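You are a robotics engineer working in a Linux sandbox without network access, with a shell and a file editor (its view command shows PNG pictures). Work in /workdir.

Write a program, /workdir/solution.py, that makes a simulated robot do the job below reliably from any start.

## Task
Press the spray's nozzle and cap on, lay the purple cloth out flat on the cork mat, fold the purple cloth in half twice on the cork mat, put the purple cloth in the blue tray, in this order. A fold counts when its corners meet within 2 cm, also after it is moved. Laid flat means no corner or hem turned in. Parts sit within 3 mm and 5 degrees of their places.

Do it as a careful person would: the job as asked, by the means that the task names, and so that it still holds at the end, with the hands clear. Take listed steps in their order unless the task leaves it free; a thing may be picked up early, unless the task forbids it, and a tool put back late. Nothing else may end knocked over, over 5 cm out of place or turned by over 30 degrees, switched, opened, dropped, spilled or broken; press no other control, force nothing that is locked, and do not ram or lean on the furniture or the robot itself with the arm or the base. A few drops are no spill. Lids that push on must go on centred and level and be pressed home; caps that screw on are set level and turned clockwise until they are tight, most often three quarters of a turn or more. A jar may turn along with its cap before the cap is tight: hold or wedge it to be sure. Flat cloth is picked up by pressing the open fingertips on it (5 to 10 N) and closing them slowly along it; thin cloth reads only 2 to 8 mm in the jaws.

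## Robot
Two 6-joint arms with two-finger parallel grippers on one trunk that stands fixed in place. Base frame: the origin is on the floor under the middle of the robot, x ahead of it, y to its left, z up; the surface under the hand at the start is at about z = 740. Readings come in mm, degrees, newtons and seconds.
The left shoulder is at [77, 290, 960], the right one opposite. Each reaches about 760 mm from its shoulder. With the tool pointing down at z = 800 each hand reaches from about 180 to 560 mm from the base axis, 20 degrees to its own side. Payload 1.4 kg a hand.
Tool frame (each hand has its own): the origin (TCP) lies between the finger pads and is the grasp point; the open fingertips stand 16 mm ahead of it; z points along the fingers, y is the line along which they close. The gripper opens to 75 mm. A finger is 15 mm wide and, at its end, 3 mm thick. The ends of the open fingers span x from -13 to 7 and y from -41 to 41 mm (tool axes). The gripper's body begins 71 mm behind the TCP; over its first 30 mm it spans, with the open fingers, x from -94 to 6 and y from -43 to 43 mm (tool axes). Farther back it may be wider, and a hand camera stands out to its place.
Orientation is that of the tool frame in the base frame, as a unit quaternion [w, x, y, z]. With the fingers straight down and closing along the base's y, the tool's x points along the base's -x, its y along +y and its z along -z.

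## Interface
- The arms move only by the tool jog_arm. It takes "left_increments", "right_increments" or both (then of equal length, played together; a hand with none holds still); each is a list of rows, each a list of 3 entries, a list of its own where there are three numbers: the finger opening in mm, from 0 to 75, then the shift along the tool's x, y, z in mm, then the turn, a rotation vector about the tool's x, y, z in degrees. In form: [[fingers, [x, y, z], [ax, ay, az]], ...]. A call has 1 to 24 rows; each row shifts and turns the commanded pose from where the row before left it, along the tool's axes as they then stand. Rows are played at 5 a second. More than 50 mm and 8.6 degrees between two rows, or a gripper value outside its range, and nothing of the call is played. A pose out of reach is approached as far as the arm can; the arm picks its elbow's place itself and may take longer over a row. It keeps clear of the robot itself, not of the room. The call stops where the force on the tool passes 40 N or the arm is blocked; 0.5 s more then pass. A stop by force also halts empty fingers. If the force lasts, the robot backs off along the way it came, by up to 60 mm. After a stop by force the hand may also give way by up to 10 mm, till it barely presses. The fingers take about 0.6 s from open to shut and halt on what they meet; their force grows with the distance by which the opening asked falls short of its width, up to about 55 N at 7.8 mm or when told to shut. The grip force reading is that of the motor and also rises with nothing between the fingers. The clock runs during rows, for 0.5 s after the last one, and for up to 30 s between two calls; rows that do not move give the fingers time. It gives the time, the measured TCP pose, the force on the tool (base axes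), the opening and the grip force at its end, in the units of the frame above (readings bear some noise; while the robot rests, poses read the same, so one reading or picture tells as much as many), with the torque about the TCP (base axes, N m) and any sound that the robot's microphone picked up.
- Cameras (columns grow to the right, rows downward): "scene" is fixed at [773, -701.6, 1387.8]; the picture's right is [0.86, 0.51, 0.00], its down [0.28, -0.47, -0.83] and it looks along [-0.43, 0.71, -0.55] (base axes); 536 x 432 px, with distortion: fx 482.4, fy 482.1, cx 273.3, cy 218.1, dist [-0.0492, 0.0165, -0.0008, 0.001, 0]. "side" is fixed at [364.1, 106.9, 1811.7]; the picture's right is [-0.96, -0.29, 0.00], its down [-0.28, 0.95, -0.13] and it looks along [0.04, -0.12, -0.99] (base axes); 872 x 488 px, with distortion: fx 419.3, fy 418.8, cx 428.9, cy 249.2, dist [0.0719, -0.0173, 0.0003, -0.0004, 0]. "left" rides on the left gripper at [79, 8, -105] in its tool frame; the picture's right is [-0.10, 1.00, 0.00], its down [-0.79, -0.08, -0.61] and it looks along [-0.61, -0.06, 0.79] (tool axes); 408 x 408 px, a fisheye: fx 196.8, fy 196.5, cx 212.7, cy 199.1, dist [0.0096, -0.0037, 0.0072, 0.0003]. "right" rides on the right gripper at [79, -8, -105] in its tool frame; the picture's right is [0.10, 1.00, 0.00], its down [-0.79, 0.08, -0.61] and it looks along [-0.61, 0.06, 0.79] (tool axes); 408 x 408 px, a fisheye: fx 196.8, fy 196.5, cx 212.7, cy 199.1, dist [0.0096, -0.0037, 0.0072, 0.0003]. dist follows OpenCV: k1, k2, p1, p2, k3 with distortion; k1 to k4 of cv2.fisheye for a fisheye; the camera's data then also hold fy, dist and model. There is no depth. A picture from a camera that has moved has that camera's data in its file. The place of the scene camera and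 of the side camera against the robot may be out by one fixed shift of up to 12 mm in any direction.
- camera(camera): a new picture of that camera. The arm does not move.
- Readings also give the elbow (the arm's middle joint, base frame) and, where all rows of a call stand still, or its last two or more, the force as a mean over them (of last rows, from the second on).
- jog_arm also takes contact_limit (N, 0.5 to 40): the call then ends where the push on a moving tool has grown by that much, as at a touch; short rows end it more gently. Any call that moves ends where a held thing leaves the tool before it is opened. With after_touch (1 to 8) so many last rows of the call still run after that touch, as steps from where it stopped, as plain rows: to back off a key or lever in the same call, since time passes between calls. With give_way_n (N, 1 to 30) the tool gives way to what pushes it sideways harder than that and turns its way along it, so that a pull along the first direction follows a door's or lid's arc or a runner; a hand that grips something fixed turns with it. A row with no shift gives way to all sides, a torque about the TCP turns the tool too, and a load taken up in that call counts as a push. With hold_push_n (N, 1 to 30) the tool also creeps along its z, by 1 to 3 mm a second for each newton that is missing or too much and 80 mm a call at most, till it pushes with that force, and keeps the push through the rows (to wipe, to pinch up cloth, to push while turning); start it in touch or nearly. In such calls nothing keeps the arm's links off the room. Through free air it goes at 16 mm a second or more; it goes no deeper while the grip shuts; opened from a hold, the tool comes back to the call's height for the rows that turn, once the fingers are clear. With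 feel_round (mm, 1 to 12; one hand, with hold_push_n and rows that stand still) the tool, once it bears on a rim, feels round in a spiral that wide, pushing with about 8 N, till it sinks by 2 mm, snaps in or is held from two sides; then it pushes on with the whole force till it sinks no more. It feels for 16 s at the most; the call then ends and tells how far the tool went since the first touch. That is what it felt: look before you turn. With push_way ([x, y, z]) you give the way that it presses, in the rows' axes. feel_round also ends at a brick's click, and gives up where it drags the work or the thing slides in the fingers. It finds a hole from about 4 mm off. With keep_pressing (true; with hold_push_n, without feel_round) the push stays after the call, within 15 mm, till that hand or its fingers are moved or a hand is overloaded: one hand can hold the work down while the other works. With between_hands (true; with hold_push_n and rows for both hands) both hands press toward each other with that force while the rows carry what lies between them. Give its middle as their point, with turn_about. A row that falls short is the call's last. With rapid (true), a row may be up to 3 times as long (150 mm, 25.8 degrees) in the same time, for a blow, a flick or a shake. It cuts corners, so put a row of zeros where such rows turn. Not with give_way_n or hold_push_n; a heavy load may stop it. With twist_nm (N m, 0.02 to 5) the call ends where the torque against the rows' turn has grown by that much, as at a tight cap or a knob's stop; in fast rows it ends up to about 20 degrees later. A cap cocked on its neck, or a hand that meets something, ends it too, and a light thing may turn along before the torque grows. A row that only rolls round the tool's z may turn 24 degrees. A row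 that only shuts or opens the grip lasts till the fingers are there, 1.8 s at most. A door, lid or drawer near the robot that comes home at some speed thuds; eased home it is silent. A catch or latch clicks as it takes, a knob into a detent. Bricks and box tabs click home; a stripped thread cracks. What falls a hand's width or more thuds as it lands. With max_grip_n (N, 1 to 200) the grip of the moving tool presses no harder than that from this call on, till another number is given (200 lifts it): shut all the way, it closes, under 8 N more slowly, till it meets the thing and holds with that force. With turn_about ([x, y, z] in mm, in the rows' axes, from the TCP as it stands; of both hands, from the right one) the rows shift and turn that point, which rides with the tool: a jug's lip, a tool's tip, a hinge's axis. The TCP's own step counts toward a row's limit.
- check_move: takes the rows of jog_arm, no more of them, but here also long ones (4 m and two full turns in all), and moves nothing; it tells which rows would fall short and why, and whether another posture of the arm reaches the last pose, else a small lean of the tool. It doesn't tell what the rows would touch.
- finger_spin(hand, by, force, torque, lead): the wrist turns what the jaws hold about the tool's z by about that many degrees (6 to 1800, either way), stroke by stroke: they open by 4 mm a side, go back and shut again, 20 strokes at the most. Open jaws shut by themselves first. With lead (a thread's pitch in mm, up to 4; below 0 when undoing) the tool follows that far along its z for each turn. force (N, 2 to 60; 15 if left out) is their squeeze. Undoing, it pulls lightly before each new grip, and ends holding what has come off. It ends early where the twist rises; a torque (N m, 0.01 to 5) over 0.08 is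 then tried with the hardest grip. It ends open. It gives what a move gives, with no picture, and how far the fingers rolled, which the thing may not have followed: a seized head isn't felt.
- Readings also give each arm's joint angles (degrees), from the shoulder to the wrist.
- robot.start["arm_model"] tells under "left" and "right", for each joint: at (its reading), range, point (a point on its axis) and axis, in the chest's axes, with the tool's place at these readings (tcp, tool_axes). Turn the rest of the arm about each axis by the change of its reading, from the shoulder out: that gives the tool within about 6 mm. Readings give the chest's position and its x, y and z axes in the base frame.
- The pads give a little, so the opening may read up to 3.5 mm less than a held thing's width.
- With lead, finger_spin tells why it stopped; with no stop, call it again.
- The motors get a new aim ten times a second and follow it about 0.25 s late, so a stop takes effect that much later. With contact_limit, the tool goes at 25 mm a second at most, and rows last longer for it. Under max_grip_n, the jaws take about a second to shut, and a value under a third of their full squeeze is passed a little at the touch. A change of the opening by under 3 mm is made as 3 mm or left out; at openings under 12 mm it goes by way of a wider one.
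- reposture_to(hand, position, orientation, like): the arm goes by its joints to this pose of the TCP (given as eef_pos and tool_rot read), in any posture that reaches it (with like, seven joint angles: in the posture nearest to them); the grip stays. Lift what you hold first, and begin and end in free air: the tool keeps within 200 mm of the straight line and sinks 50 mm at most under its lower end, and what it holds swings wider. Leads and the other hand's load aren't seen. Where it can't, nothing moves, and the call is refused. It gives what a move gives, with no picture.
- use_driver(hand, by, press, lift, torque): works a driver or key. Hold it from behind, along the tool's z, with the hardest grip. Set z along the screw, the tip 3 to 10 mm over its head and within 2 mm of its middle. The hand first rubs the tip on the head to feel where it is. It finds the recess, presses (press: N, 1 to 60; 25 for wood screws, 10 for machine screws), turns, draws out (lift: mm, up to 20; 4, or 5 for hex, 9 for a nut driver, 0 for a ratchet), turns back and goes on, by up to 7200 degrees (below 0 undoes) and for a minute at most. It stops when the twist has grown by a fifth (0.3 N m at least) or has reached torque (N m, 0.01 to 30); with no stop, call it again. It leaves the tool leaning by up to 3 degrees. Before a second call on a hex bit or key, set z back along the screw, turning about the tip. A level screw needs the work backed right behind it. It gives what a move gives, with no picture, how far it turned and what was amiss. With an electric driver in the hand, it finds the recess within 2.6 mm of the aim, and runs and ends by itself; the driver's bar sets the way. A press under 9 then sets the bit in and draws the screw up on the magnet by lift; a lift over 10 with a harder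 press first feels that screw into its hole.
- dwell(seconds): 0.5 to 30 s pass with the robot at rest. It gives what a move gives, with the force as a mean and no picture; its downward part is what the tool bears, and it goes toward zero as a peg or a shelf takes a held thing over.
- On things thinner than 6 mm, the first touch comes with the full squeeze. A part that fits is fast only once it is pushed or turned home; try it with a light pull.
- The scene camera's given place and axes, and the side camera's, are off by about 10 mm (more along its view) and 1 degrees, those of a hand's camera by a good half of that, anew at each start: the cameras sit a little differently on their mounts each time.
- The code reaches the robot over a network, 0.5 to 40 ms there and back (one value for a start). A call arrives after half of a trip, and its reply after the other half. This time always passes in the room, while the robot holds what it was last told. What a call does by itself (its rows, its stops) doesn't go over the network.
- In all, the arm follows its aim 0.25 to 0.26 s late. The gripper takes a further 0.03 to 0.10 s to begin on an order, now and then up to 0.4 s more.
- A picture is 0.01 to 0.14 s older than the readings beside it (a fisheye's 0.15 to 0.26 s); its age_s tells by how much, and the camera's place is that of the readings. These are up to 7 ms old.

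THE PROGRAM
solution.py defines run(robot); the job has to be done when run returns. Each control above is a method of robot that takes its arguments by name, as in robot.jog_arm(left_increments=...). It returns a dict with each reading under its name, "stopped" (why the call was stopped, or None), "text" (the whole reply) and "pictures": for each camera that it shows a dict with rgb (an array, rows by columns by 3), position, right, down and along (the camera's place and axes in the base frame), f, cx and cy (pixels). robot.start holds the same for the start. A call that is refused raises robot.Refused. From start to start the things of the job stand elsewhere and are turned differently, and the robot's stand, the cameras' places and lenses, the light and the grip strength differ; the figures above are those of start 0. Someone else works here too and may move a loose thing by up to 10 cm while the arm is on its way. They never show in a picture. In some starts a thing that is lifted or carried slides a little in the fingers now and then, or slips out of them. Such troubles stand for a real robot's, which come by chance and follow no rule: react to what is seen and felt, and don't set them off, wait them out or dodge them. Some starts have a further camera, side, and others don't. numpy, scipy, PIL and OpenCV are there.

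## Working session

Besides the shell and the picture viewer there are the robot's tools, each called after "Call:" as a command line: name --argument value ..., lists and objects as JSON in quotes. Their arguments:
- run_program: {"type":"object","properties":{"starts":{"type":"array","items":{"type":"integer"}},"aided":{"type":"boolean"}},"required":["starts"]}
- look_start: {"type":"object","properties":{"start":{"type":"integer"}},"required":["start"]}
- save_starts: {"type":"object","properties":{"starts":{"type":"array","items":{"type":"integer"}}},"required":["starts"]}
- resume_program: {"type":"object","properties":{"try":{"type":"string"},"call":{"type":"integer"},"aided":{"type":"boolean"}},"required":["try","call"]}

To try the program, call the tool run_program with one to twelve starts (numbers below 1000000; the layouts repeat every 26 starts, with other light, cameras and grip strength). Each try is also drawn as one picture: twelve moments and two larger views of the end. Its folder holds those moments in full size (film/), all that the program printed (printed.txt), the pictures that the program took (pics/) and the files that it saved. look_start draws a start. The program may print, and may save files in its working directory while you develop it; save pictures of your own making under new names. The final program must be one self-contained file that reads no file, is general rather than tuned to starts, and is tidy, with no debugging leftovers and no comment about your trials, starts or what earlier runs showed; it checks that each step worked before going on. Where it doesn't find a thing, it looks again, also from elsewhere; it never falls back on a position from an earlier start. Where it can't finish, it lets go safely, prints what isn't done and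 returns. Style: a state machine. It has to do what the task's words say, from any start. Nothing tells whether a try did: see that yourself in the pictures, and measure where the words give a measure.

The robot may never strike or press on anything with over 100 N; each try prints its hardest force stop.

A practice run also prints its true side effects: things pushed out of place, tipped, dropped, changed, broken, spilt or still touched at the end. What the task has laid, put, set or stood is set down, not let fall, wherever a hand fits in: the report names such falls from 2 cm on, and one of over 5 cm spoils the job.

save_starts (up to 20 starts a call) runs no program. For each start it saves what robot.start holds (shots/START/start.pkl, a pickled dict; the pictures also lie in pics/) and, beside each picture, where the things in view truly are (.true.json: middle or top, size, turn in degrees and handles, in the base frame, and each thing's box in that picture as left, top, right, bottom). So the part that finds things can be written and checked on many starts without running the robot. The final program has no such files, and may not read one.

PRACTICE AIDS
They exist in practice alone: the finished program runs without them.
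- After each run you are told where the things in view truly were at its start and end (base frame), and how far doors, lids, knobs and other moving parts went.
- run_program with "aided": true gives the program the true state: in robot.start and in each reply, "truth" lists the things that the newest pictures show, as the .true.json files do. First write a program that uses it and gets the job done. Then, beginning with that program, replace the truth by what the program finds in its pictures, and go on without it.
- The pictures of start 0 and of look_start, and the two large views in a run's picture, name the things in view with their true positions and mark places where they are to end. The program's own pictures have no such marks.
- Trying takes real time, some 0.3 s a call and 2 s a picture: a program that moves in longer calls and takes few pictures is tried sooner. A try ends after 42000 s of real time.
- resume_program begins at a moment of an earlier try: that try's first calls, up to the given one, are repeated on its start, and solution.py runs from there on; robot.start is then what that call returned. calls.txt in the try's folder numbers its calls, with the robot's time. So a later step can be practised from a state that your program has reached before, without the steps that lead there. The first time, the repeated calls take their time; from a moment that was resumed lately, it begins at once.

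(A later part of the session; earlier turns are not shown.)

```bash
cd /workdir; cat src/exp_old2.py; cat src/exp_classic.py
```

```text
DESCENT = [(255.0, 120.0), (110.0, 92.0), (35.0, 28.0), (0.0, 10.0)]


def crease_postures(tips, way, tilt, further=()):
    """Postures for pinching at spots with the jaws closing exactly along a way."""
    postures, cost = pinch_postures({arm: (tip, way, *further) for arm, tip in tips.items()}, 3.0, tilt)
    if cost > 1000.0:
        raise Failed("the cloth's middle is out of reach")
    return {arm: rot(2, wrap(2.0 * (heading(way) - heading(axes[:, 1]))) / 2.0) @ axes for arm, axes in postures.items()}


def excess(arm, point, way, aside, layers):
    """By how much the cloth reaches farther from a point along a way than against it, as the hand's camera shows it."""
    view, point = arm.glimpse(), at_height(point, MAT_Z + 2.0 * layers)
    tag(view, "halves")
    ahead, behind = (reach_of(view, point, side * way, aside) for side in (1.0, -1.0))
    log('      halves', arm.side, ahead, behind, truehalves(arm, way))
    return ahead - behind


def gather_more(rig, arm, way, length):
    """Open the pinch and take a length more of the cloth into it, from one side along a way."""
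    opening, (point, axes) = 14.0 + abs(length), arm.aimed
    arm.play([(point + way * length / 4.0 + UP * 2.0, axes), (point + way * length / 2.0 + UP * 6.0, axes), None], [opening / 2.0, opening])
    stroke(rig, {arm: -way * length / 2.0}, (opening, SHUT), 9.0)


def pinch_sides(rig, seen):
    """Pinch the flat cloth at the middles of its left and right hem, and even out the halves. Returns the way across the crease."""
    quad, opening = Quad(seen), 42.0
    middles = quad.corners + quad.ways / 2.0
    ends = middles[[middles[:, 1].argmax(), middles[:, 1].argmin()]]
    line = unit(ends[0] - ends[1])
    way, inward = np.cross(line, UP), {arm: -arm.kin.sign * line for arm in rig.arms}
    tips = {arm: end + inward[arm] * 15.0 for arm, end in zip(rig.arms, ends)}
    postures = crease_postures(tips, way, 18.0)
    hover(rig, seen, tips, postures)
    lower(rig, tips, postures, opening, rounds=2)
    even = {arm: excess(arm, tips[arm], way, inward[arm] * 20.0, 1) + PAR['want1'] for arm in tips}
    stroke(rig, dict.fromkeys(tips, np.zeros(3)), (opening, SHUT), 9.0)
    for arm in tips:
        for goes_left in (2, 1, 0):
            error = excess(arm, tip_of(arm.pose), way, inward[arm] * 20.0, 1) - even[arm]
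            log('   E1', arm.side, round(error, 1), 'w', arm.width, yt(arm.axes))
            if abs(error) < 4.5 or not goes_left:
                break
            gather_more(rig, arm, way, np.clip(error / 0.8, -30.0, 30.0))
    check_grip(rig, rig.arms, opening)
    return way


def pinch_middle(rig, seen, arm):
    """Raise a ridge across the once folded cloth and take hold of it. Returns the way across the new crease.

    A pinch on top takes one layer alone, so the ridge is begun at the first crease, where the layers are joined,
    and is then followed toward the hems."""
    quad = Quad(seen)
    longer = quad.sides.argmax() % 2
    way = unit(quad.ways[longer] - quad.ways[longer + 2])
    way *= np.sign(way[1])
    out = np.cross(way, UP)
    first, line = quad.centre - out * 54.0, quad.centre + out * 15.0
    postures = crease_postures({arm: line}, way, 28.0, [first])
    hover(rig, seen, {arm: line}, postures)
    lower(rig, {arm: line}, postures, 70.0, 30.0)
    even = excess(arm, line, way, out * 40.0, 2) + PAR['want2']
    lower(rig, {arm: first}, postures, 70.0, 16.0, 2)
    stroke(rig, {arm: np.zeros(3)}, (70.0, SHUT), 8.0)
    error = 0.0
    for go, (onward, opening) in enumerate([(-15.0, 50.0), (22.0, 44.0), (22.0, 30.0), (22.0, 30.0)]):
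        spot = quad.centre + out * onward + way * ((tip_of(arm.pose) - line) @ way + error / 2.0) * (go > 0)
        if go < 2:
            arm.fingers(opening, 2)
            rise(rig, [arm], UP * 12.0)
            lower(rig, {arm: spot}, postures, opening, 16.0)
        else:
            arm.fingers(opening, 2)
        goal = tip_pose(spot + UP * 7.0, postures[arm])
        arm.play([goal, None])
        settle(rig, {arm: goal})
        arm.fingers(SHUT, 7)
        error = np.clip(excess(arm, line + way * ((tip_of(arm.pose) - line) @ way), way, out * 40.0, 2) - even, -20.0, 20.0)
        log('   E2', go, round(error, 1), 'w', arm.width, yt(arm.axes))
        if go > 0 and abs(error) < 4.5:
            break
    check_grip(rig, [arm], 44.0)
    return way


def lay_folded(rig, arms, across, way, end, hang, lean, roll=0.0, skew=0.0):
    """Lift a pinched crease till both halves hang, and draw them along a way onto the mat, the crease leading to an end.

    The hands lean back along the way, and roll about their jaws while the cloth hangs."""
    def wish(arm, share, height):
        lean_back, face = from_rotvec(np.cross(UP, way) * lean * share), rot(2, turn * share)
        return lean_back @ face @ axes[arm] @ rot(1, -roll * np.clip((height - 20.0) / 70.0, 0.0, 1.0))

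    tips, axes = {arm: tip_of(arm.aimed) for arm in arms}, {arm: arm.aimed[1] for arm in arms}
    middle = at_height(np.mean(list(tips.values()), axis=0), MAT_Z)
    turn = wrap(2.0 * (heading(way) + skew - heading(across))) / 2.0
    start = end - way * (DESCENT[0][0] + 35.0)
    lifting = [(middle, 70.0, 0.0)] + [(middle + (start - middle) * share, hang, share) for share in np.linspace(0.0, 1.0, 4)]
    laying = [(end - way * back, height, 1.0) for back, height in DESCENT]
    for stages in (lifting, laying[:2], laying[2:]):
        carry(rig, {arm: [point + UP * height + rot(2, turn * share) @ at_height(tips[arm] - middle, 0.0) for point, height, share in stages]
                    for arm in arms}, {arm: [wish(arm, share, height) for _, height, share in stages] for arm in arms}, 14.0)
        if stages is lifting and len(arms) == 2 and PAR['taut']:
            span = Span(rig)
            more = span.stretch(span.first[4] + 30.0) - span.first[4] + PAR['taut']
            tips = {arm: tip + unit(tip - middle) * more / 2.0 for arm, tip in tips.items()}
        rig.play({arms[0]: [None] * 2})
        rel('lay', arms, way, wish(arms[0], 1.0, stages[-1][1]))
    rig.play(dict.fromkeys(arms, [None] * 3), dict.fromkeys(arms, [8.0, 16.0, 24.0]))
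    rise(rig, arms, UP * 50.0 + way * 35.0)


def fold_second(self):
    """Fold the strip across its middle, and lay it with the new crease toward the tray."""
    rig, mat = self.rig, self.rig.mat.centre
    draw('fold2')
    across = pinch_middle(rig, self.seen, self.left)
    lay_folded(rig, [self.left], across, self.LANE, vec(min(mat[0], 470.0) - 20.0, mat[1] + 150.0, MAT_Z), 168.0, 20.0, 8.0, PAR['skew'])
    return self.check_second
Job.fold_second=fold_second

class Hold:
    def __init__(self, corner, way, side, depth, inset):
        self.corner, self.way, self.side, self.depth, self.inset = corner, way, side, depth, inset
    @property
    def pin(self): return self.corner + self.way * self.depth + self.side * self.inset
    def refine(self, view):
        corner, gap = corner_in(view, self.corner, self.way, self.side)
        tag(view, 'corner'); log('   corner', ints([(corner - self.corner) @ self.way, (corner - self.corner) @ self.side]), 'gap', round(gap), at_corner(self, corner))
        self.corner = corner
def at_corner(hold, e=None):
    if MATTRUE[0] is None: return ''
    C = tc(); e = hold.corner if e is None else e
    d = np.column_stack([(C - e) @ hold.way, (C - e) @ hold.side, C[:, 2] - e[2]]); return ' '.join(f'{i}:{ints(d[i])}' for i in range(4) if norm(d[i]) < 80)
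def lying(tag, holds, pic=True):
    if MATTRUE[0] is None: return
    W[0].rig.look('scene').tag = tag
    for a in holds:
        if pic: a.glimpse().tag = tag
    log('   ', tag, *[f'{a.side[0]} w{a.width} {yt(a.axes)} ' + at_corner(h) for a, h in holds.items()])
def held(tag, holds):
    if MATTRUE[0] is None: return
    W[0].rig.look('scene').tag = tag
    log('   ', tag, *[f'{a.side[0]} w{a.width} {yt(a.axes)} ' + at_corner(h, tip_of(a.pose)) for a, h in holds.items()])

def holds_at(quad, way, side, depth, inset):
    axis = np.abs(unit(quad.ways) @ way).argmax() % 2
    way, side = (unit(v) * np.sign(v @ d) for v, d in ((quad.ways[axis] - quad.ways[axis + 2], way), (quad.ways[1 - axis] - quad.ways[3 - axis], side)))
    side = np.cross(UP, way) * np.sign(np.cross(UP, way) @ side)
    return [Hold(quad.corners[(quad.corners @ (w + side)).argmin()], w, side, depth, inset) for w in (way, -way)]


def scrape(rig, holds, postures, dip):
    def pose(arm, opening, height, ahead=0.0, share=1.0):
        way = holds[arm].way
        d = share * dip - PAR['rake_up'] * np.interp(holds[arm].depth - opening, PAR['up_at'], (0., 1., 0.))
        axes = from_rotvec(np.cross(way, UP) * np.degrees(d / max(opening, 16.0))) @ postures[arm]
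        return tip_pose(holds[arm].pin + way * (ahead - opening / 2.0) + UP * (height - (dip + d - share * dip) / 2.0), axes)

    def command(arm, goal, force):
        give = arm.kin.deflection(arm.q, arm.LINK_GIVE + arm.MOTOR_GIVE) * -force
        (point, axes), (aim, aim_axes) = hovers[arm], arm.aimed
        return goal[0] + aim - point + give[:3], from_rotvec(give[3:]) @ aim_axes @ axes.T @ goal[1]

    first, push = max(h.depth for h in holds.values()) + PAR['out'], PAR['push']
    hovers = {arm: pose(arm, first, PAR['hov']) for arm in holds}
    rig.play({arm: path(arm.aimed, hovers[arm], 15.0) + [None] for arm in holds}, dict.fromkeys(holds, [first]))
    for _ in range(2):
        settle(rig, hovers)
    rows = [(first, 6.0, 0.0, 1., 0.0), (first, 2.0, 0.0, 1., 0.0), (first, 2.0, 0.0, 1., push / 2.0)] + [(first, 2.0, 0.0, 1., push)] * 3
    for k, opening in enumerate(np.linspace(first, SHUT, 10)[1:]):
        share = np.interp(opening, PAR['ramp'], (PAR['endpush'], 1.0))
        rows.append((opening, 2.0, PAR['lead'] * min(k + 1, 3) / 3.0 * share, share, push * share))
    rig.play({arm: [command(arm, pose(arm, *row[:4]), row[4]) for row in rows] + [None] * 3 for arm in holds},
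             dict.fromkeys(holds, [row[0] for row in rows]), exact=True, max_grip_n=200.0)
    log('   scrape', [(arm.side[0], ints(rot(2, -heading(h.way)) @ (tip_of(arm.pose) - h.pin)), arm.width, round(arm.force[2])) for arm, h in holds.items()])

def take(rig, seen, holds, layers):
    tips = {a: h.pin - h.way * (h.depth + PAR['out']) / 2.0 for a, h in holds.items()}
    postures = rake_postures(tips, {a: h.way for a, h in holds.items()})
    for a, view in hover(rig, seen, tips, postures).items(): holds[a].refine(view)
    scrape(rig, holds, postures, PAR['dips'][layers - 1])
    held('taken', holds)

def unroll(rig, goals, layers):
    def pose(a, opening, onward, height):
        g, axes = goals[a], base[a]
        return tip_pose(start[a] - g.way * onward + UP * height - axes[:, 1] * np.sign(axes[:, 1] @ g.way) * opening / 2.0, axes)
    def fix(a, p): return p[0] + a.aimed[0] - now[a][0], p[1] @ now[a][1].T @ a.aimed[1]
    now = {a: a.pose for a in goals}; base = {a: a.axes for a in goals}; start = {a: at_height(tip_of(a.pose), MAT_Z) for a in goals}
    h0 = {a: tip_of(a.pose)[2] - MAT_Z for a in goals}
    ro, back, sweep, hs = PAR['ro'], PAR['back'], PAR['sweep'], PAR['hs'] + 2.5 * layers
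    rows = [(SHUT + (ro - SHUT) * k / 5, -back * k / 5, k / 5) for k in range(1, 6)] + [(ro, -back, 1.)] + [(ro, s, 1.) for s in np.linspace(-back, sweep, 9)[1:]]
    rig.play({a: [fix(a, pose(a, o, s, h0[a] + (hs - h0[a]) * t)) for o, s, t in rows] for a in goals}, dict.fromkeys(goals, [r[0] for r in rows]), exact=True)
    log('   swept', [(ints(rot(2, -heading(-g.way)) @ (a.point - pose(a, ro, sweep, hs)[0])), round(a.force[2])) for a, g in goals.items()])
    rise(rig, list(goals), UP * 60.)
    lying('unrolled', goals)

def swing(rig, holds, goals, layers, pull, leans):
    arms = list(holds)
    first = {a: tool_axes(heading(-a.axes[:, 0]) if layers == 1 else 0., 15. if layers == 1 else 10.) for a in arms}
    start = {a: at_height(tip_of(a.pose), MAT_Z) for a in arms}
    def wish(a): return from_rotvec(np.cross(UP, holds[a].way) * leans[a]) @ first[a]
    carry(rig, {a: [start[a] - holds[a].way * pull * k / 3 + UP * 22. for k in (.1, 1, 2, 3)] for a in arms}, {a: [wish(a)] * 4 for a in arms}, 14.)
    for a in arms: start[a] = start[a] - holds[a].way * pull; goals[a].corner = goals[a].corner - holds[a].way * max(pull - 8., 0.)
    held('pulled', holds)
    def targets(): return {a: g.pin - g.way * PAR['overs'][layers - 1] for a, g in goals.items()}
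    def go(stages, step=16.):
        end = targets()
        carry(rig, {a: [start[a] + (end[a] - start[a]) * s + UP * h for s, h in stages] for a in arms}, {a: [wish(a)] * len(stages) for a in arms}, step)
    top = PAR['top']
    go([(.04, 35.), (.2, .62 * top), (.42, top)]); held('apex', holds)
    if layers == 2: arms[0].glimpse().tag = 'apex'
    go([(.6, .85 * top), (.74, .6 * top)]); held('late', holds)
    for a in arms: goals[a].refine(a.glimpse())
    height = PAR['hx'] + layers * 2.
    go([(.9, 32.), (1., height)], 10.)
    settle(rig, {a: tip_pose(p + UP * height, a.aimed[1]) for a, p in targets().items()})
    lying('down', goals, False)

def fold_first(self):
    before(); rig = self.rig; quad = Quad(self.seen)
    pairs = {a: holds_at(quad, along(0.), along(-90. * a.kin.sign), *PAR['g1c']) for a in rig.arms}
    holds, goals = ({a: p[k] for a, p in pairs.items()} for k in (0, 1))
    take(rig, self.seen, holds, 1)
    swing(rig, holds, goals, 1, PAR['pulls'][0], dict.fromkeys(holds, 0.))
    unroll(rig, goals, 1)
    return self.check_first

LEANS = np.array([rot(0, lean) @ tool_axes(0.0, tilt) for lean in range(0, 66, 5) for tilt in range(-10, 56, 5)])
def fold_second(self):
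    rig, left, right = self.rig, self.left, self.right; quad = Quad(self.seen)
    pairs = {left: holds_at(quad, along(-90.), along(180.), *PAR['g2c']), right: holds_at(quad, along(-90.), along(0.), *PAR['g2r'])}
    holds, goals = ({a: p[k] for a, p in pairs.items()} for k in (0, 1))
    take(rig, self.seen, {right: holds[right]}, 2)
    h = holds[left]
    tips = {left: h.pin - h.way * 15., right: at_height(tip_of(right.pose), MAT_Z + 14.)}
    tilts = np.arange(-15., 41., 2.5)
    options = {left: tool_axes(np.full_like(tilts, heading(h.way) + 90.), tilts), right: LEANS}
    postures, cost = best_postures(tips, options, {left: np.abs(tilts - 8.) * 2., right: angle_between(LEANS, right.axes) * .5})
    log('   postures', yt(postures[left]), int(angle_between(postures[right], right.axes)), cost)
    if cost > 1000.: raise Failed('no room')
    right.move(*tip_pose(tips[right], right.aimed[1]))
    carry(rig, {right: [tips[right]]}, {right: [postures[right]]})
    glide(rig, {left: tip_pose(tips[left] + UP * 85., postures[left])})
    left.move(*tip_pose(tips[left] + UP * 70., postures[left]))
    view = left.look(); view.origin, view.axes = left.model.camera(left.q); h.refine(view)
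    scrape(rig, {left: h}, postures, PAR['dips'][1]); held('taken', holds)
    swing(rig, holds, goals, 2, PAR['pulls'][1], {left: -20., right: 40.})
    unroll(rig, {left: goals[left]}, 2)
    glide(rig, {left: home(left)})
    carry(rig, {right: [tip_of(right.aimed)]}, {right: [tool_axes(0., 15.)]})
    unroll(rig, {right: goals[right]}, 2)
    return self.check_second
Job.fold_first, Job.fold_second = fold_first, fold_second
PAR.update(rake_up=0., up_at=(3., 11., 26.), pulls=(110., 80.), g1c=(24., 14.), g2c=(31., 20.), g2r=(31., 14.), out=10., dips=(1.3, 2.6), push=7., overs=(7., 7.), top=115., hx=8., ramp=(4., 16.), endpush=.25, ro=40., back=6., sweep=35., hs=3.)
```

Call:
resume_program --try "061_start3" --call 269 --aided true

```text
start 3: the program ran to its end; ended at 469 s after 64 calls; force stops 0; side effects: none; picture: runs/079_start3/film.png
truly, at the start (base frame, mm): screen spray bottle middle [352.0, -407.0, 797.0], turned -98.0 degrees; black spray nozzle middle [435.0, -234.0, 748.0], turned -66.0 degrees; teal spray cap middle [425.0, -281.0, 753.0], turned -25.0 degrees; purple cloth middle [435.0, 336.0, 760.0], its own corners [[512.0, 374.0, 743.0], [502.0, 288.0, 742.0], [373.0, 289.0, 741.0], [401.0, 379.0, 793.0]], 24% lying open; cork mat top [488.0, -20.0, 743.0], turned -90.0 degrees; blue tray top [683.0, 310.0, 744.0], turned -90.0 degrees; new display middle [441.0, -406.0, 755.0], turned -90.0 degrees; cracked display middle [508.0, -557.0, 775.0], turned -90.0 degrees; blue keypad cover middle [508.0, -583.0, 777.0], turned -90.0 degrees; small parts board middle [513.0, -406.0, 746.0], turned -90.0 degrees
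truly, at the end (base frame, mm): screen spray bottle middle [352.0, -407.0, 797.0], turned -98.0 degrees; black spray nozzle middle [435.0, -234.0, 748.0], turned -66.0 degrees; teal spray cap middle [425.0, -281.0, 753.0], turned -25.0 degrees; purple cloth middle [445.0, 68.0, 752.0], its own corners [[541.0, 12.0, 751.0], [524.0, 45.0, 744.0], [536.0, 50.0, 756.0], [538.0, 45.0, 746.0]], 27% lying open; cork mat top [488.0, -20.0, 743.0], turned -90.0 degrees; blue tray top [683.0, 310.0, 744.0], turned -90.0 degrees; new display middle [441.0, -406.0, 755.0], turned -90.0 degrees; small parts board middle [513.0, -406.0, 746.0], turned -90.0 degrees; blue tray middle [683.0, 310.0, 755.0], turned -90.0 degrees
```

```bash
cd /workdir; cat src/cloth.py src/fold.py
```

```text
# ---------------------------------------------------------------- handling the cloth

SHUT = 1.2


def outline_in(views, plan, z=MAT_Z + 2.0):
    """The outline of the largest patch of cloth that views show, or None."""
    round_brush = cv2.getStructuringElement(cv2.MORPH_ELLIPSE, (9, 9))
    patches = blobs(cv2.morphologyEx(cloth_map(views, plan, z).astype(np.uint8), cv2.MORPH_CLOSE, round_brush), 4000)
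    return Outline(patches[0], plan, views) if patches else None


def survey(rig, aside=0.0):
    """The cloth's outline, seen from above by both hands' cameras, which follow it if it lies off the mat's middle."""
    centre = rig.mat.centre
    plan = TopMap(centre - [260.0, 400.0, 0.0], centre + [340.0, 520.0, 0.0])
    for otherwise in (150.0, -70.0, 0.0):
        poses = {arm: (vec(min(centre[0] - 90.0, 410.0), centre[1] + arm.kin.sign * 150.0 + aside, 1010.0),
                       tool_axes(aside / 6.0 - arm.kin.sign * 25.0, 22.0)) for arm in rig.arms}
        glide(rig, poses, {arm: [OPEN] for arm in rig.arms})
        found = outline_in([arm.look() for arm in rig.arms], plan)
        better = otherwise if found is None else np.clip(found.centre[1] - centre[1], -70.0, 150.0)
        if found is not None and abs(better - aside) < 120.0:
            return found
        aside = better
    raise Failed("the cloth is not to be seen")


def pinch_postures(spots, weight, tilt=10.0):
    """Postures for the hands at spots, and their cost.

    A spot is a point for the fingertips, a direction that the jaws are to be near, and any further points to be reached."""
    costs = {arm: weight * np.abs(wrap(2.0 * (YAWS + 90.0 - heading(jaws)))) / 2.0 + 0.15 * np.abs(wrap(YAWS - outward(arm, tip)))
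             + 0.7 * np.abs(TILTS - tilt) + np.maximum(TILTS - 30.0, 0.0) + sum(strain(arm, *tip_pose(point, POSTURES)) for point in further)
             for arm, (tip, jaws, *further) in spots.items()}
    return best_postures({arm: spot[0] for arm, spot in spots.items()}, dict.fromkeys(spots, POSTURES), costs, (0.0, 70.0))


def hover(rig, seen, tips, postures):
    """Bring the hands over spots of the cloth and check that it still lies as it was seen. Returns the hands' views."""
    goals = {arm: tip_pose(tips[arm] + UP * 115.0, postures[arm]) if arm in tips else home(arm) for arm in rig.arms}
    glide(rig, goals)
    rig.play({arm: path(arm.aimed, tip_pose(tips[arm] + UP * 70.0, postures[arm])) for arm in tips})
    views = {}
    for arm, tip in tips.items():
        view = views[arm] = arm.look()
        view.origin, view.axes = arm.model.camera(arm.q)
        near = (norm(seen.plan.xy - tip[:2]) < 70.0) & (ndimage.distance_transform_edt(seen.mask) > 8.0)
        missing = np.mean(seen.plan.of(view, bare(view.image), MAT_Z + 2.0)[near] > 0.5)
        log('   hover', arm.side, yt(postures[arm]), round(float(missing), 2))
        if missing > 0.15:
            raise Failed("the cloth is not where it was seen")
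    return views


def press(arm, poses, push, grips=None, **options):
    """Play poses while the fingertips are pressed down."""
    return arm.play(poses, grips, hold_push_n=push, push_way=(arm.axes.T @ -UP).tolist(), max_grip_n=200.0, **options)


def stroke(rig, shifts, openings, push):
    """Hand by hand, press the fingertips down and move the fingers from one opening to another while the hand shifts."""
    wait, rows = 9, 7
    for arm, shift in shifts.items():
        poses = [None] * wait + [(arm.aimed[0] + shift * k / rows, arm.aimed[1]) for k in range(1, rows + 1)] + [None]
        press(arm, poses, push, [openings[0]] * wait + list(np.linspace(*openings, rows + 1)[1:]))


def lower(rig, tips, postures, opening, height=12.0, rounds=1):
    """Bring the open fingertips to a height over spots, placed so that they land on them under a push."""
    goals = {arm: tip_pose(tips[arm] - 7.0 * at_height(postures[arm][:, 2], 0.0) + UP * height, postures[arm]) for arm in tips}
    rig.play({arm: path(arm.aimed, goals[arm], 15.0) + [None] for arm in tips}, dict.fromkeys(tips, [opening]))
    for _ in range(rounds):
        settle(rig, goals)


def pinch(rig, tips, postures, opening, shifts=None):
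    """Pinch the cloth up at spots. A hand that gets nothing tries once more, pressing harder."""
    lower(rig, tips, postures, opening)
    stroke(rig, shifts or dict.fromkeys(tips, np.zeros(3)), (opening, SHUT), 7.0)
    log('   pinch', [(arm.side[0], (tip_of(arm.pose) - tips[arm]).round(1).tolist(), arm.width, arm.force[2]) for arm in tips])
    for arm in set(tips) - set(holding(rig)):
        rise(rig, [arm], UP * 12.0)
        lower(rig, {arm: at_height(tip_of(arm.pose), MAT_Z)}, postures, opening)
        stroke(rig, {arm: np.zeros(3)}, (opening, SHUT), 10.0)
        log('   repinch', arm.side, arm.width)
    check_grip(rig, list(tips), opening)


def check_grip(rig, arms, opening):
    if set(holding(rig)) != set(arms):
        release(rig, arms, opening)
        raise Failed("the fingers did not get the cloth")


def settle(rig, goals):
    """Work off what the soft joints have left of a move."""
    fixes = {arm: (arm.aimed[0] + 0.85 * (point - arm.point), from_rotvec(0.7 * to_rotvec(axes @ arm.axes.T)) @ arm.aimed[1])
             for arm, (point, axes) in goals.items()}
    rig.play({arm: [fix, None] for arm, fix in fixes.items()})


def rise(rig, arms, by=UP * 70.0):
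    rig.play({arm: path(arm.pose, (arm.point + by, arm.axes), 12.0) for arm in arms})


def release(rig, arms, opening=40.0):
    rig.play(dict.fromkeys(arms, [None] * 4), dict.fromkeys(arms, np.linspace(SHUT, opening, 5)[1:]))
    rise(rig, arms)


def holding(rig):
    return [arm for arm in rig.arms if arm.grip == SHUT and arm.width > 0.4]


def waypoints(stages, step=60.0):
    """Points at most a step apart on the straight ways between stages, without the first."""
    points = []
    for a, b in zip(stages, stages[1:]):
        count = int(np.ceil(max(np.abs(b - a).max(), 1.0) / step))
        points += [a + (b - a) * k / count for k in range(1, count + 1)]
    return points


def carry(rig, ways, wishes, step=22.0):
    """Lead the cloth along ways, and check that it stays in the hands."""
    poses, cost = plan_carry({arm: arm.aimed for arm in ways}, ways, wishes, step)
    if cost > 1000.0:
        raise Failed("the hands cannot follow the way that the cloth has to go")
    stopped = rig.play(poses)
    if stopped or set(holding(rig)) != set(ways):
        raise Failed(f"the cloth was not carried all the way ({stopped or 'it left the fingers'})")


def work_place(rig):
    """Where the flat cloth's middle is to lie: all on the mat, and as handy as may be."""
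    return rig.mat.centre + np.clip(vec(450.0, 0.0, MAT_Z) - rig.mat.centre, -16.0, 16.0)


def drape(rig, arm):
    """Let the cloth hang from one hand and draw it across the mat, so that its lowest corner trails."""
    tip, side = tip_of(arm.aimed), arm.kin.sign
    middle = vec(min(rig.mat.centre[0], 470.0), *rig.mat.centre[1:])
    way = waypoints([tip, at_height(tip, max(tip[2], MAT_Z + 120.0)), middle + vec(0.0, side * 290.0, 340.0),
                     middle + vec(0.0, side * -50.0, 40.0), middle + vec(0.0, side * -130.0, 16.0)])
    carry(rig, {arm: way}, {arm: [tool_axes(side * -45.0, 15.0)] * len(way)}, 26.0)
    release(rig, [arm])


def fetch(rig, seen, corners, depth=24.0):
    """Take the first of some corners that a hand reaches well, and drape the cloth from it."""
    options = []
    for rank, corner in enumerate(corners):
        tip = corner.point + unit(corner.inward + unit(seen.centre - corner.point)) * depth
        for arm in rig.arms:
            postures, cost = pinch_postures({arm: (tip, np.cross(UP, corner.inward))}, 0.3)
            options.append((cost + 40.0 * rank + 60.0 * (arm is rig.right), arm, tip, postures))
    cost, arm, tip, postures = min(options, key=lambda option: option[0])
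    if cost > 1000.0:
        raise Failed("the cloth is out of reach")
    hover(rig, seen, {arm: tip}, postures)
    pinch(rig, {arm: tip}, postures, 52.0)
    drape(rig, arm)


class Span:
    """Both hands holding the cloth. A stage is the middle between them, their line's turn from the y axis and their distance."""

    def __init__(self, rig):
        self.rig = rig
        self.first = self.stage()
        self.axes = {arm: rot(2, -self.first[3]) @ arm.axes for arm in rig.arms}

    def stage(self):
        left, right = (tip_of(arm.aimed) for arm in self.rig.arms)
        return np.r_[(left + right) / 2.0, wrap(heading(left - right) - 90.0), norm((left - right)[:2])]

    def go(self, stages, step=22.0, lean=0.0):
        """Go through stages, leaning the hands about their line by the end."""
        scale = vec(1.0, 1.0, 1.0, 3.0, 1.0)
        way = [stage / scale for stage in waypoints([stage * scale for stage in [self.stage()] + stages])]
        leans = np.linspace(0.0, lean, len(way) + 1)[1:]
        ways = {arm: [w[:3] + arm.kin.sign * w[4] / 2.0 * along(90.0 + w[3]) for w in way] for arm in self.axes}
        wishes = {arm: [rot(2, w[3]) @ rot(1, -more) @ axes for w, more in zip(way, leans)] for arm, axes in self.axes.items()}
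        carry(self.rig, ways, wishes, step)

    def tension(self):
        left, right = self.rig.arms
        return float((right.force - left.force) @ unit(left.point - right.point)) / 2.0

    def stretch(self, most):
        """Draw the hands apart till the cloth is taut. Returns their distance."""
        stage, slack = self.stage(), None
        for _ in range(20):
            if stage[4] > most:
                break
            step = 4.0 if slack is not None and self.tension() > slack + 1.0 else 8.0
            out = along(90.0 + stage[3]) * step / 2.0
            self.rig.play({arm: [(arm.aimed[0] + arm.kin.sign * out, arm.aimed[1]), None, None] for arm in self.axes}, exact=True)
            stage = self.stage()
            slack = min(self.tension(), 1.5) if slack is None else slack
            if self.tension() > slack + 2.5:
                break
        log('   tension', round(self.tension(), 1), round(norm(tip_of(self.rig.left.pose) - tip_of(self.rig.right.pose))), round(stage[4]))
        return stage[4] + PAR['ease']


def hem_cost(seen, first, second):
    """How little the outline from one corner to another looks like a whole hem with clean corners."""
    chord = second.point - first.point
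    stretch = seen.stretch(first.index, first.index + (second.index - first.index) % len(seen.points))
    bend = np.abs(np.cross(stretch - first.point, unit(chord))[:, 2]).max()
    length = 0.5 * max(SIDE - 6.0 - norm(chord), 0.0) + 1.5 * max(norm(chord) - SIDE - 6.0, 0.0)
    return length + 0.6 * bend + sum(0.3 * max(90.0 - c.angle, 0.0) + 0.6 * max(c.angle - 92.0, 0.0) for c in (first, second))


def grip_spot(corner, other, centre, depth):
    if PAR['jaws'] == 't':
        return corner.point + corner.inward * depth, np.cross(UP, corner.inward)
    hem = unit(other.point - corner.point)
    hem = max(corner.sides, key=lambda side: side @ hem)
    across = np.cross(UP, hem) * np.sign(np.cross(UP, hem) @ corner.inward)
    if PAR['jaws'] == 'y':
        return corner.point + hem * (depth + 1.0) + across * 11.0, hem
    return corner.point + corner.inward * (depth - 8.0), corner.inward


def choose_grips(rig, seen, corners, last, depth):
    """The two corners to spread the cloth from, other than those held last: spots and postures for the hands."""
    pairs = [(hem_cost(seen, a, b) + 60.0 * all(any(norm((c.point - p)[:2]) < 65.0 for p in last) for c in (a, b)), a, b)
             for a in corners for b in corners if norm(a.point - b.point) > 150.0]
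    options = []
    for unlike, *pair in sorted(pairs, key=lambda pair: pair[0])[:5]:
        for ends in (pair, pair[::-1]):
            turn = abs(wrap(heading(ends[0].point - ends[1].point) - 90.0))
            if turn < 115.0:
                spots = {arm: grip_spot(c, other, seen.centre, depth) for arm, c, other in zip(rig.arms, ends, ends[::-1])}
                postures, cost = pinch_postures(spots, PAR['jw'])
                options.append((unlike + 0.05 * (cost + turn) + 1000.0 * (cost > 1000.0), unlike,
                                {arm: spot[0] for arm, spot in spots.items()}, postures))
    cost, *best = min(options, key=lambda option: option[0], default=[1000.0])
    return best if cost < 1000.0 else None


def spread(rig, seen, tips, postures, opening=44.0):
    """Hang the cloth taut between both hands and lay it on the mat, the held edge leading. Returns where that edge ends."""
    def gathered(arm, axes, line):
        return 0.5 * opening * abs(axes[:, 1] @ line) * line

    hover(rig, seen, tips, postures)
    line = unit(tips[rig.left] - tips[rig.right])
    pinch(rig, tips, postures, opening, {arm: -arm.kin.sign * gathered(arm, postures[arm], line) - UP for arm in tips})
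    span, place = Span(rig), work_place(rig)
    first = span.first
    way = -np.sign((seen.centre - first[:3]) @ along(first[3]))
    end = place[0] + way * 112.0
    start = np.clip(end - way * 390.0, 240.0, 710.0)

    def stage(x, z):
        return vec(x, place[1], MAT_Z + z, 0.0, width)

    width = first[4]
    span.go([first + vec(0.0, 0.0, 110.0, 0.0, 0.0), stage(np.clip(first[0], 380.0, 500.0), 320.0)], 30.0)
    width = span.stretch(330.0)
    span.go([stage(start, 315.0)], 30.0)
    spy('hang')
    level = max(abs(end - start) - 275.0, 71.0)
    span.go([stage(start + way * 70.0, 240.0), stage(start + way * level, 240.0)] + [stage(end - way * back, z) for back, z in PAR['prof']])
    level_postures, cost = best_postures({arm: tip_of(arm.aimed) for arm in tips}, dict.fromkeys(tips, POSTURES),
                                         {arm: angle_between(POSTURES, span.axes[arm]) + angle_between(POSTURES, arm.axes) for arm in tips})
    log('   laid', way, first[3], first[4], width, [(yt(span.axes[a]), yt(level_postures[a])) for a in tips])
    rig.play({arm: path(arm.aimed, tip_pose(tip_of(arm.aimed), level_postures[arm])) for arm in tips})
    spy('laid')
    shifts = {arm: arm.kin.sign * gathered(arm, arm.axes, along(90.0)) + way * gathered(arm, arm.axes, along(0.0)) for arm in tips}
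    stroke(rig, shifts, (SHUT, opening), 4.0)
    ends = [tip_of(arm.pose) for arm in tips]
    rise(rig, rig.arms)
    return ends


# ---------------------------------------------------------------- folding and stowing
# For a fold, both hands take one edge by its corners and lift it till the cloth hangs. They draw the free
# half onto the mat, turn back, and put the held corners on the free ones, which their cameras show.

class Rake:
    """A hold near an edge: one finger pins the cloth while the other rakes the edge toward it.

    The pin's place and the stroke are given along the way into the cloth and along the edge, from the edge's end."""

    def __init__(self, pin, stroke):
        self.pin, self.stroke = np.array(pin, float), np.array(stroke, float)

    def at(self, end, way, side):
        return end + self.pin @ [way, side], self.stroke @ [way, side]


def rake_postures(spots, strokes, like=None):
    """Postures with level jaws that close along strokes."""
    tilts = np.arange(-35.0, 56.0, 2.5)
    options = {arm: np.vstack([tool_axes(np.full_like(tilts, heading(stroke) + turn), tilts) for turn in (-90.0, 90.0)])
               for arm, stroke in strokes.items()}
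    costs = {arm: angle_between(options[arm], like[arm]) if like else np.tile((tilts - 15.0) ** 2 / 40.0, 2)
             + 0.2 * np.abs(wrap(heading(-options[arm][..., 0]) - outward(arm, spots[arm]))) for arm in strokes}
    postures, cost = best_postures(spots, options, costs, (0.0, 60.0))
    log('   postures', [yt(p) for p in postures.values()], round(cost))
    if cost > 1000.0:
        raise Failed("the cloth's corners are out of reach")
    return postures


def scrape(rig, pins, strokes, postures, openings, dip, push, lead=0.0):
    """Press the fingertips down and move one finger of each hand along a stroke, while the other stays on its pin.

    The moving finger is held a dip lower than the other, and the hand leads against its friction."""
    def pose(arm, opening, height, ahead=0.0):
        way = unit(strokes[arm])
        axes = from_rotvec(np.cross(way, UP) * np.degrees(dip / max(opening, 20.0))) @ postures[arm]
        return tip_pose(pins[arm] + way * (ahead - opening / 2.0) + UP * (height - abs(dip) / 2.0), axes)

    def command(arm, goal, force):
        give = arm.kin.deflection(arm.q, arm.LINK_GIVE + arm.MOTOR_GIVE) * -force
        (point, axes), (aim, aim_axes) = hovers[arm], arm.aimed
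        return goal[0] + aim - point + give[:3], from_rotvec(give[3:]) @ aim_axes @ axes.T @ goal[1]

    first, steps = openings[0], np.linspace(*openings, 9)[1:]
    hovers = {arm: pose(arm, first, PAR['hov']) for arm in pins}
    rig.play({arm: path(arm.aimed, hovers[arm], 15.0) + [None] for arm in pins}, dict.fromkeys(pins, [first]))
    for _ in range(2):
        settle(rig, hovers)
    down = [(first, 6.0, 0.0, 0.0), (first, 2.0, 0.0, 0.0), (first, 2.0, 0.0, push / 2.0)] + [(first, 2.0, 0.0, push)] * 3
    rows = down + [(opening, 2.0, lead * min(k + 1, 3) / 3.0, push) for k, opening in enumerate(steps)]
    rig.play({arm: [command(arm, pose(arm, *row[:3]), row[3]) for row in rows] + [None] * 2 for arm in pins},
             dict.fromkeys(pins, [row[0] for row in rows]), exact=True, max_grip_n=200.0)
    log('   scrape', [(arm.side[0], ints(rot(2, -heading(strokes[arm])) @ (tip_of(arm.pose) + unit(strokes[arm]) * arm.width / 2 - pins[arm])), arm.width, round(arm.force[2])) for arm in pins])


def corner_in(view, near, way, side):
    """The corner near a point from which the cloth's edges run along a way and to a side, and how far the cloth stays from it."""
    steps = np.arange(-70.0, 90.0)
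    grid = at_height(near, MAT_Z + 2.0) + steps[:, None, None] * way + steps[None, :, None] * side
    patches = blobs(ndimage.binary_opening(view.sample(purple(view.image), grid) > 0.5, iterations=2), 600)
    if not patches:
        raise Failed("the cloth's corner is not to be seen")
    cells = np.argwhere(patches[0])
    tip, edges = cells[cells.sum(1).argmin()], []
    for axis in (0, 1):
        lines = np.arange(tip[1 - axis] + 10, min(tip[1 - axis] + 45, len(steps)))
        edges.append(np.median(patches[0].argmax(axis)[lines]) if len(lines) else tip[axis])
    onward, aside = (tip + edges) / 2.0 + steps[0] - 0.5
    return at_height(near, MAT_Z) + onward * way + aside * side, norm(cells - edges).min()


class Edge:
    """An edge of the cloth between its ends for the left and the right hand, with the rakes that are to hold it."""

    def __init__(self, ends, rakes):
        self.ends, self.rakes = ends, rakes
        left, right = ends.values()
        self.way, self.length = np.cross(unit(left - right), UP), norm(left - right)
        self.sides = {arm: arm.kin.sign * unit(right - left) for arm in ends}
        self.pins, self.strokes = ({arm: rakes[arm].at(ends[arm], self.way, self.sides[arm])[k] for arm in ends} for k in (0, 1))
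        self.opening = max(norm(stroke) for stroke in self.strokes.values())

    @classmethod
    def facing(cls, rig, quad, way, rakes):
        """The edge of a quadrangle that faces most against a way."""
        side = (np.cross(quad.ways, UP) / quad.sides[:, None] @ way).argmin()
        return cls({rig.left: quad.corners[side], rig.right: quad.corners[(side + 1) % 4]}, dict(zip(rig.arms, rakes)))

    def seen_in(self, views):
        """The same edge with its ends where the hands' views show them."""
        found = {arm: corner_in(views[arm], end, self.way, self.sides[arm]) for arm, end in self.ends.items()}
        for arm in found: tag(views[arm], 'corner'); log('   corner', arm.side, ints(rot(2, -heading(self.way)) @ (found[arm][0] - self.ends[arm])), 'gap', round(found[arm][1]), nearest(found[arm][0], self.way))
        return Edge({arm: corner for arm, (corner, _) in found.items()}, self.rakes)


def take_edge(rig, seen, edge, layers):
    """Take an edge of some layers at both ends. Returns it as it was seen from close by."""
    tips = {arm: pin - edge.strokes[arm] / 2.0 for arm, pin in edge.pins.items()}
    postures = rake_postures(tips, edge.strokes)
    close = edge.seen_in(hover(rig, seen, tips, postures))
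    pins = {arm: pin + close.ends[arm] - edge.ends[arm] for arm, pin in edge.pins.items()}
    scrape(rig, pins, edge.strokes, postures, (edge.opening, SHUT), PAR['dip'] * layers, 8.0, PAR['lead'])
    held('taken', edge.way)
    check_grip(rig, rig.arms, edge.opening)
    return close


def fold_over(rig, edge, hem, way, layers):
    """Hang the cloth from a held edge, lay its free edge down at a place, and put the held corners on the free ones."""
    def stage(onward, height):
        return vec(*(hem + way * onward + UP * height), heading(way), width)

    span = Span(rig)
    first, width = span.first, span.first[4]
    span.go([first + vec(*(along(first[3]) * 40.0 + UP * 110.0), 0.0, 0.0), stage(-PAR['drag'], 305.0)], 30.0)
    if PAR['taut'][layers - 1]:
        width = span.stretch(width + 25.0)
    held('hang', way)
    span.go([stage(45.0 - PAR['drag'], 235.0), stage(94.0, 235.0), stage(PAR['turn'], 130.0)])
    held('turn', way)
    span.go([stage(110.0, 112.0), stage(80.0, 90.0)])
    free = Edge({arm: hem + arm.kin.sign * np.cross(UP, way) * edge.length / 2.0 for arm in rig.arms}, edge.rakes)
    free = free.seen_in({arm: arm.glimpse() for arm in rig.arms})
    middle, line = sum(free.pins.values()) / 2.0 - free.way * PAR['over'][layers - 1], free.pins[rig.left] - free.pins[rig.right]
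    line *= np.clip(norm(line) + PAR['wide'], width - 12.0, width + PAR['widest']) / norm(line)
    pins = {arm: middle + arm.kin.sign * line / 2.0 for arm in rig.arms}
    postures = rake_postures(pins, free.strokes, {arm: rot(2, heading(free.way)) @ span.axes[arm] for arm in pins})
    height = UP * (PAR['h'] + 2.0 * layers)
    carry(rig, {arm: [pin + free.way * 12.0 + UP * 48.0, pin + height] for arm, pin in pins.items()}, {arm: [postures[arm]] * 2 for arm in pins}, 14.0)
    settle(rig, {arm: tip_pose(pin + height, postures[arm]) for arm, pin in pins.items()})
    held('down', free.way)
    rig.play({arm: [(arm.aimed[0] - free.strokes[arm] * k / 12.0, arm.aimed[1]) for k in range(1, 7)] for arm in pins},
             dict.fromkeys(pins, np.linspace(SHUT, free.opening + 6.0, 7)[1:]))
    rise(rig, rig.arms, UP * 30.0)
    lying('released', free)
    if PAR['smooth']:
        pins = {arm: pin + unit(free.strokes[arm]) * 8.0 + UP * layers for arm, pin in pins.items()}
        rig.play({arm: path(arm.aimed, tip_pose(pin + UP * 38.0, postures[arm])) + [None] * 2 for arm, pin in pins.items()}, dict.fromkeys(pins, [4.0]))
        scrape(rig, pins, free.strokes, postures, (4.0, free.opening + 8.0), -PAR['smooth'], 6.0)
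        rise(rig, rig.arms, UP * 30.0)
        lying('smoothed', free)
    rise(rig, rig.arms, UP * 40.0)


def crease_postures(tips, way, tilt, further=()):
    """Postures for pinching at spots with the jaws closing exactly along a way."""
    postures, cost = pinch_postures({arm: (tip, way, *further) for arm, tip in tips.items()}, 3.0, tilt)
    if cost > 1000.0:
        raise Failed("the cloth's middle is out of reach")
    return {arm: rot(2, wrap(2.0 * (heading(way) - heading(axes[:, 1]))) / 2.0) @ axes for arm, axes in postures.items()}


def over_tray(rig, sights):
    """Views by the left hand's camera from places (x, y from the mat's middle) and yaws, one after the other."""
    for x, y, yaw in sights:
        pose = vec(min(rig.mat.centre[0], 500.0) + x, rig.mat.centre[1] + y, 1000.0), tool_axes(yaw, 35.0)
        glide(rig, {rig.left: pose, rig.right: home(rig.right)}, {rig.left: [OPEN]})
        yield rig.left.look()


def find_tray(rig):
    """Place the tray by the left hand's camera and the fixed ones, from as many places as it takes."""
    views = [view for view in map(rig.look, rig.fixed) if view.placed]
    for view in over_tray(rig, [(0.0, 260.0, 15.0), (-60.0, 300.0, 0.0), (20.0, 150.0, 40.0)]):
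        views.append(view)
        tray = Tray.find([view], rig.mat) or Tray.find(views, rig.mat)
        if tray is not None:
            return tray
    raise Failed("the tray is not to be seen")


def pinch_crease(rig, seen, arm, facing):
    """Take the twice folded cloth by its last crease, which faces about a way. Returns the way that it faces.

    One finger pins the cloth while the other rakes the crease toward it."""
    quad, inside, outside = Quad(seen), 24.0, 12.0
    side = (np.cross(quad.ways, UP) @ facing).argmax()
    way, middle = unit(np.cross(quad.ways[side], UP)), quad.corners[side] + quad.ways[side] / 2.0 + PAR['g3'] * unit(quad.ways[side])
    tips = {arm: seen.points[norm(seen.points - middle).argmin()] - way * (inside - outside) / 2.0}
    postures = {arm: tool_axes(heading(way) - 90.0, 25.0)}
    if strain(arm, *tip_pose(tips[arm], postures[arm])) > 1000.0:
        postures = crease_postures(tips, way, 25.0)
    hover(rig, seen, tips, postures)
    lower(rig, tips, postures, inside + outside, 22.0, 2)
    stroke(rig, {arm: -way * (inside + outside) / 2.0}, (inside + outside, SHUT), 8.0)
    check_grip(rig, [arm], inside + outside)
    rel('rake', [arm], way, postures[arm])
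    return way


def tow(rig, arm, way):
    """Draw the folded cloth, low and crease first, over the tray's near side rim, and lay it down inside."""
    lane, middle = rig.tray.axes[:, 1], rig.tray.centre - rig.tray.axes[:, 0] * 10.0
    start, rim = tip_of(arm.aimed), middle - lane * 90.0
    t = np.linspace(0.0, 1.0, 9)[1:, None]
    curve = (1 - t) ** 3 * start + 3 * t * (1 - t) ** 2 * (start + way * 15.0) + 3 * t ** 2 * (1 - t) * (rim - lane * 70.0) + t ** 3 * rim
    points = [at_height(point, MAT_Z + 58.0) for point in curve]
    points += [middle + lane * onward + UP * height for onward, height in ((-40.0, 58.0), (10.0, 50.0), (45.0, 30.0), (66.0, 14.0))]
    yaws = ndimage.gaussian_filter1d(heading(np.vstack([way, np.diff([start] + points, axis=0)])) - 90.0, 1.5, mode="nearest")[1:]
    wishes = [tool_axes(0.7 * yaw, np.clip((norm((point - arm.kin.base)[:2]) - 470.0) / 4.2, 25.0, 52.0)) for point, yaw in zip(points, yaws)]
    for part in (slice(0, 4), slice(4, 8), slice(8, 12)):
        carry(rig, {arm: points[part]}, {arm: wishes[part]}, 14.0)
        rel('tow', [arm], lane, wishes[part][-1])
    arm.play([None] * 3, [8.0, 16.0, 24.0])
    rise(rig, [arm], UP * 60.0)
```

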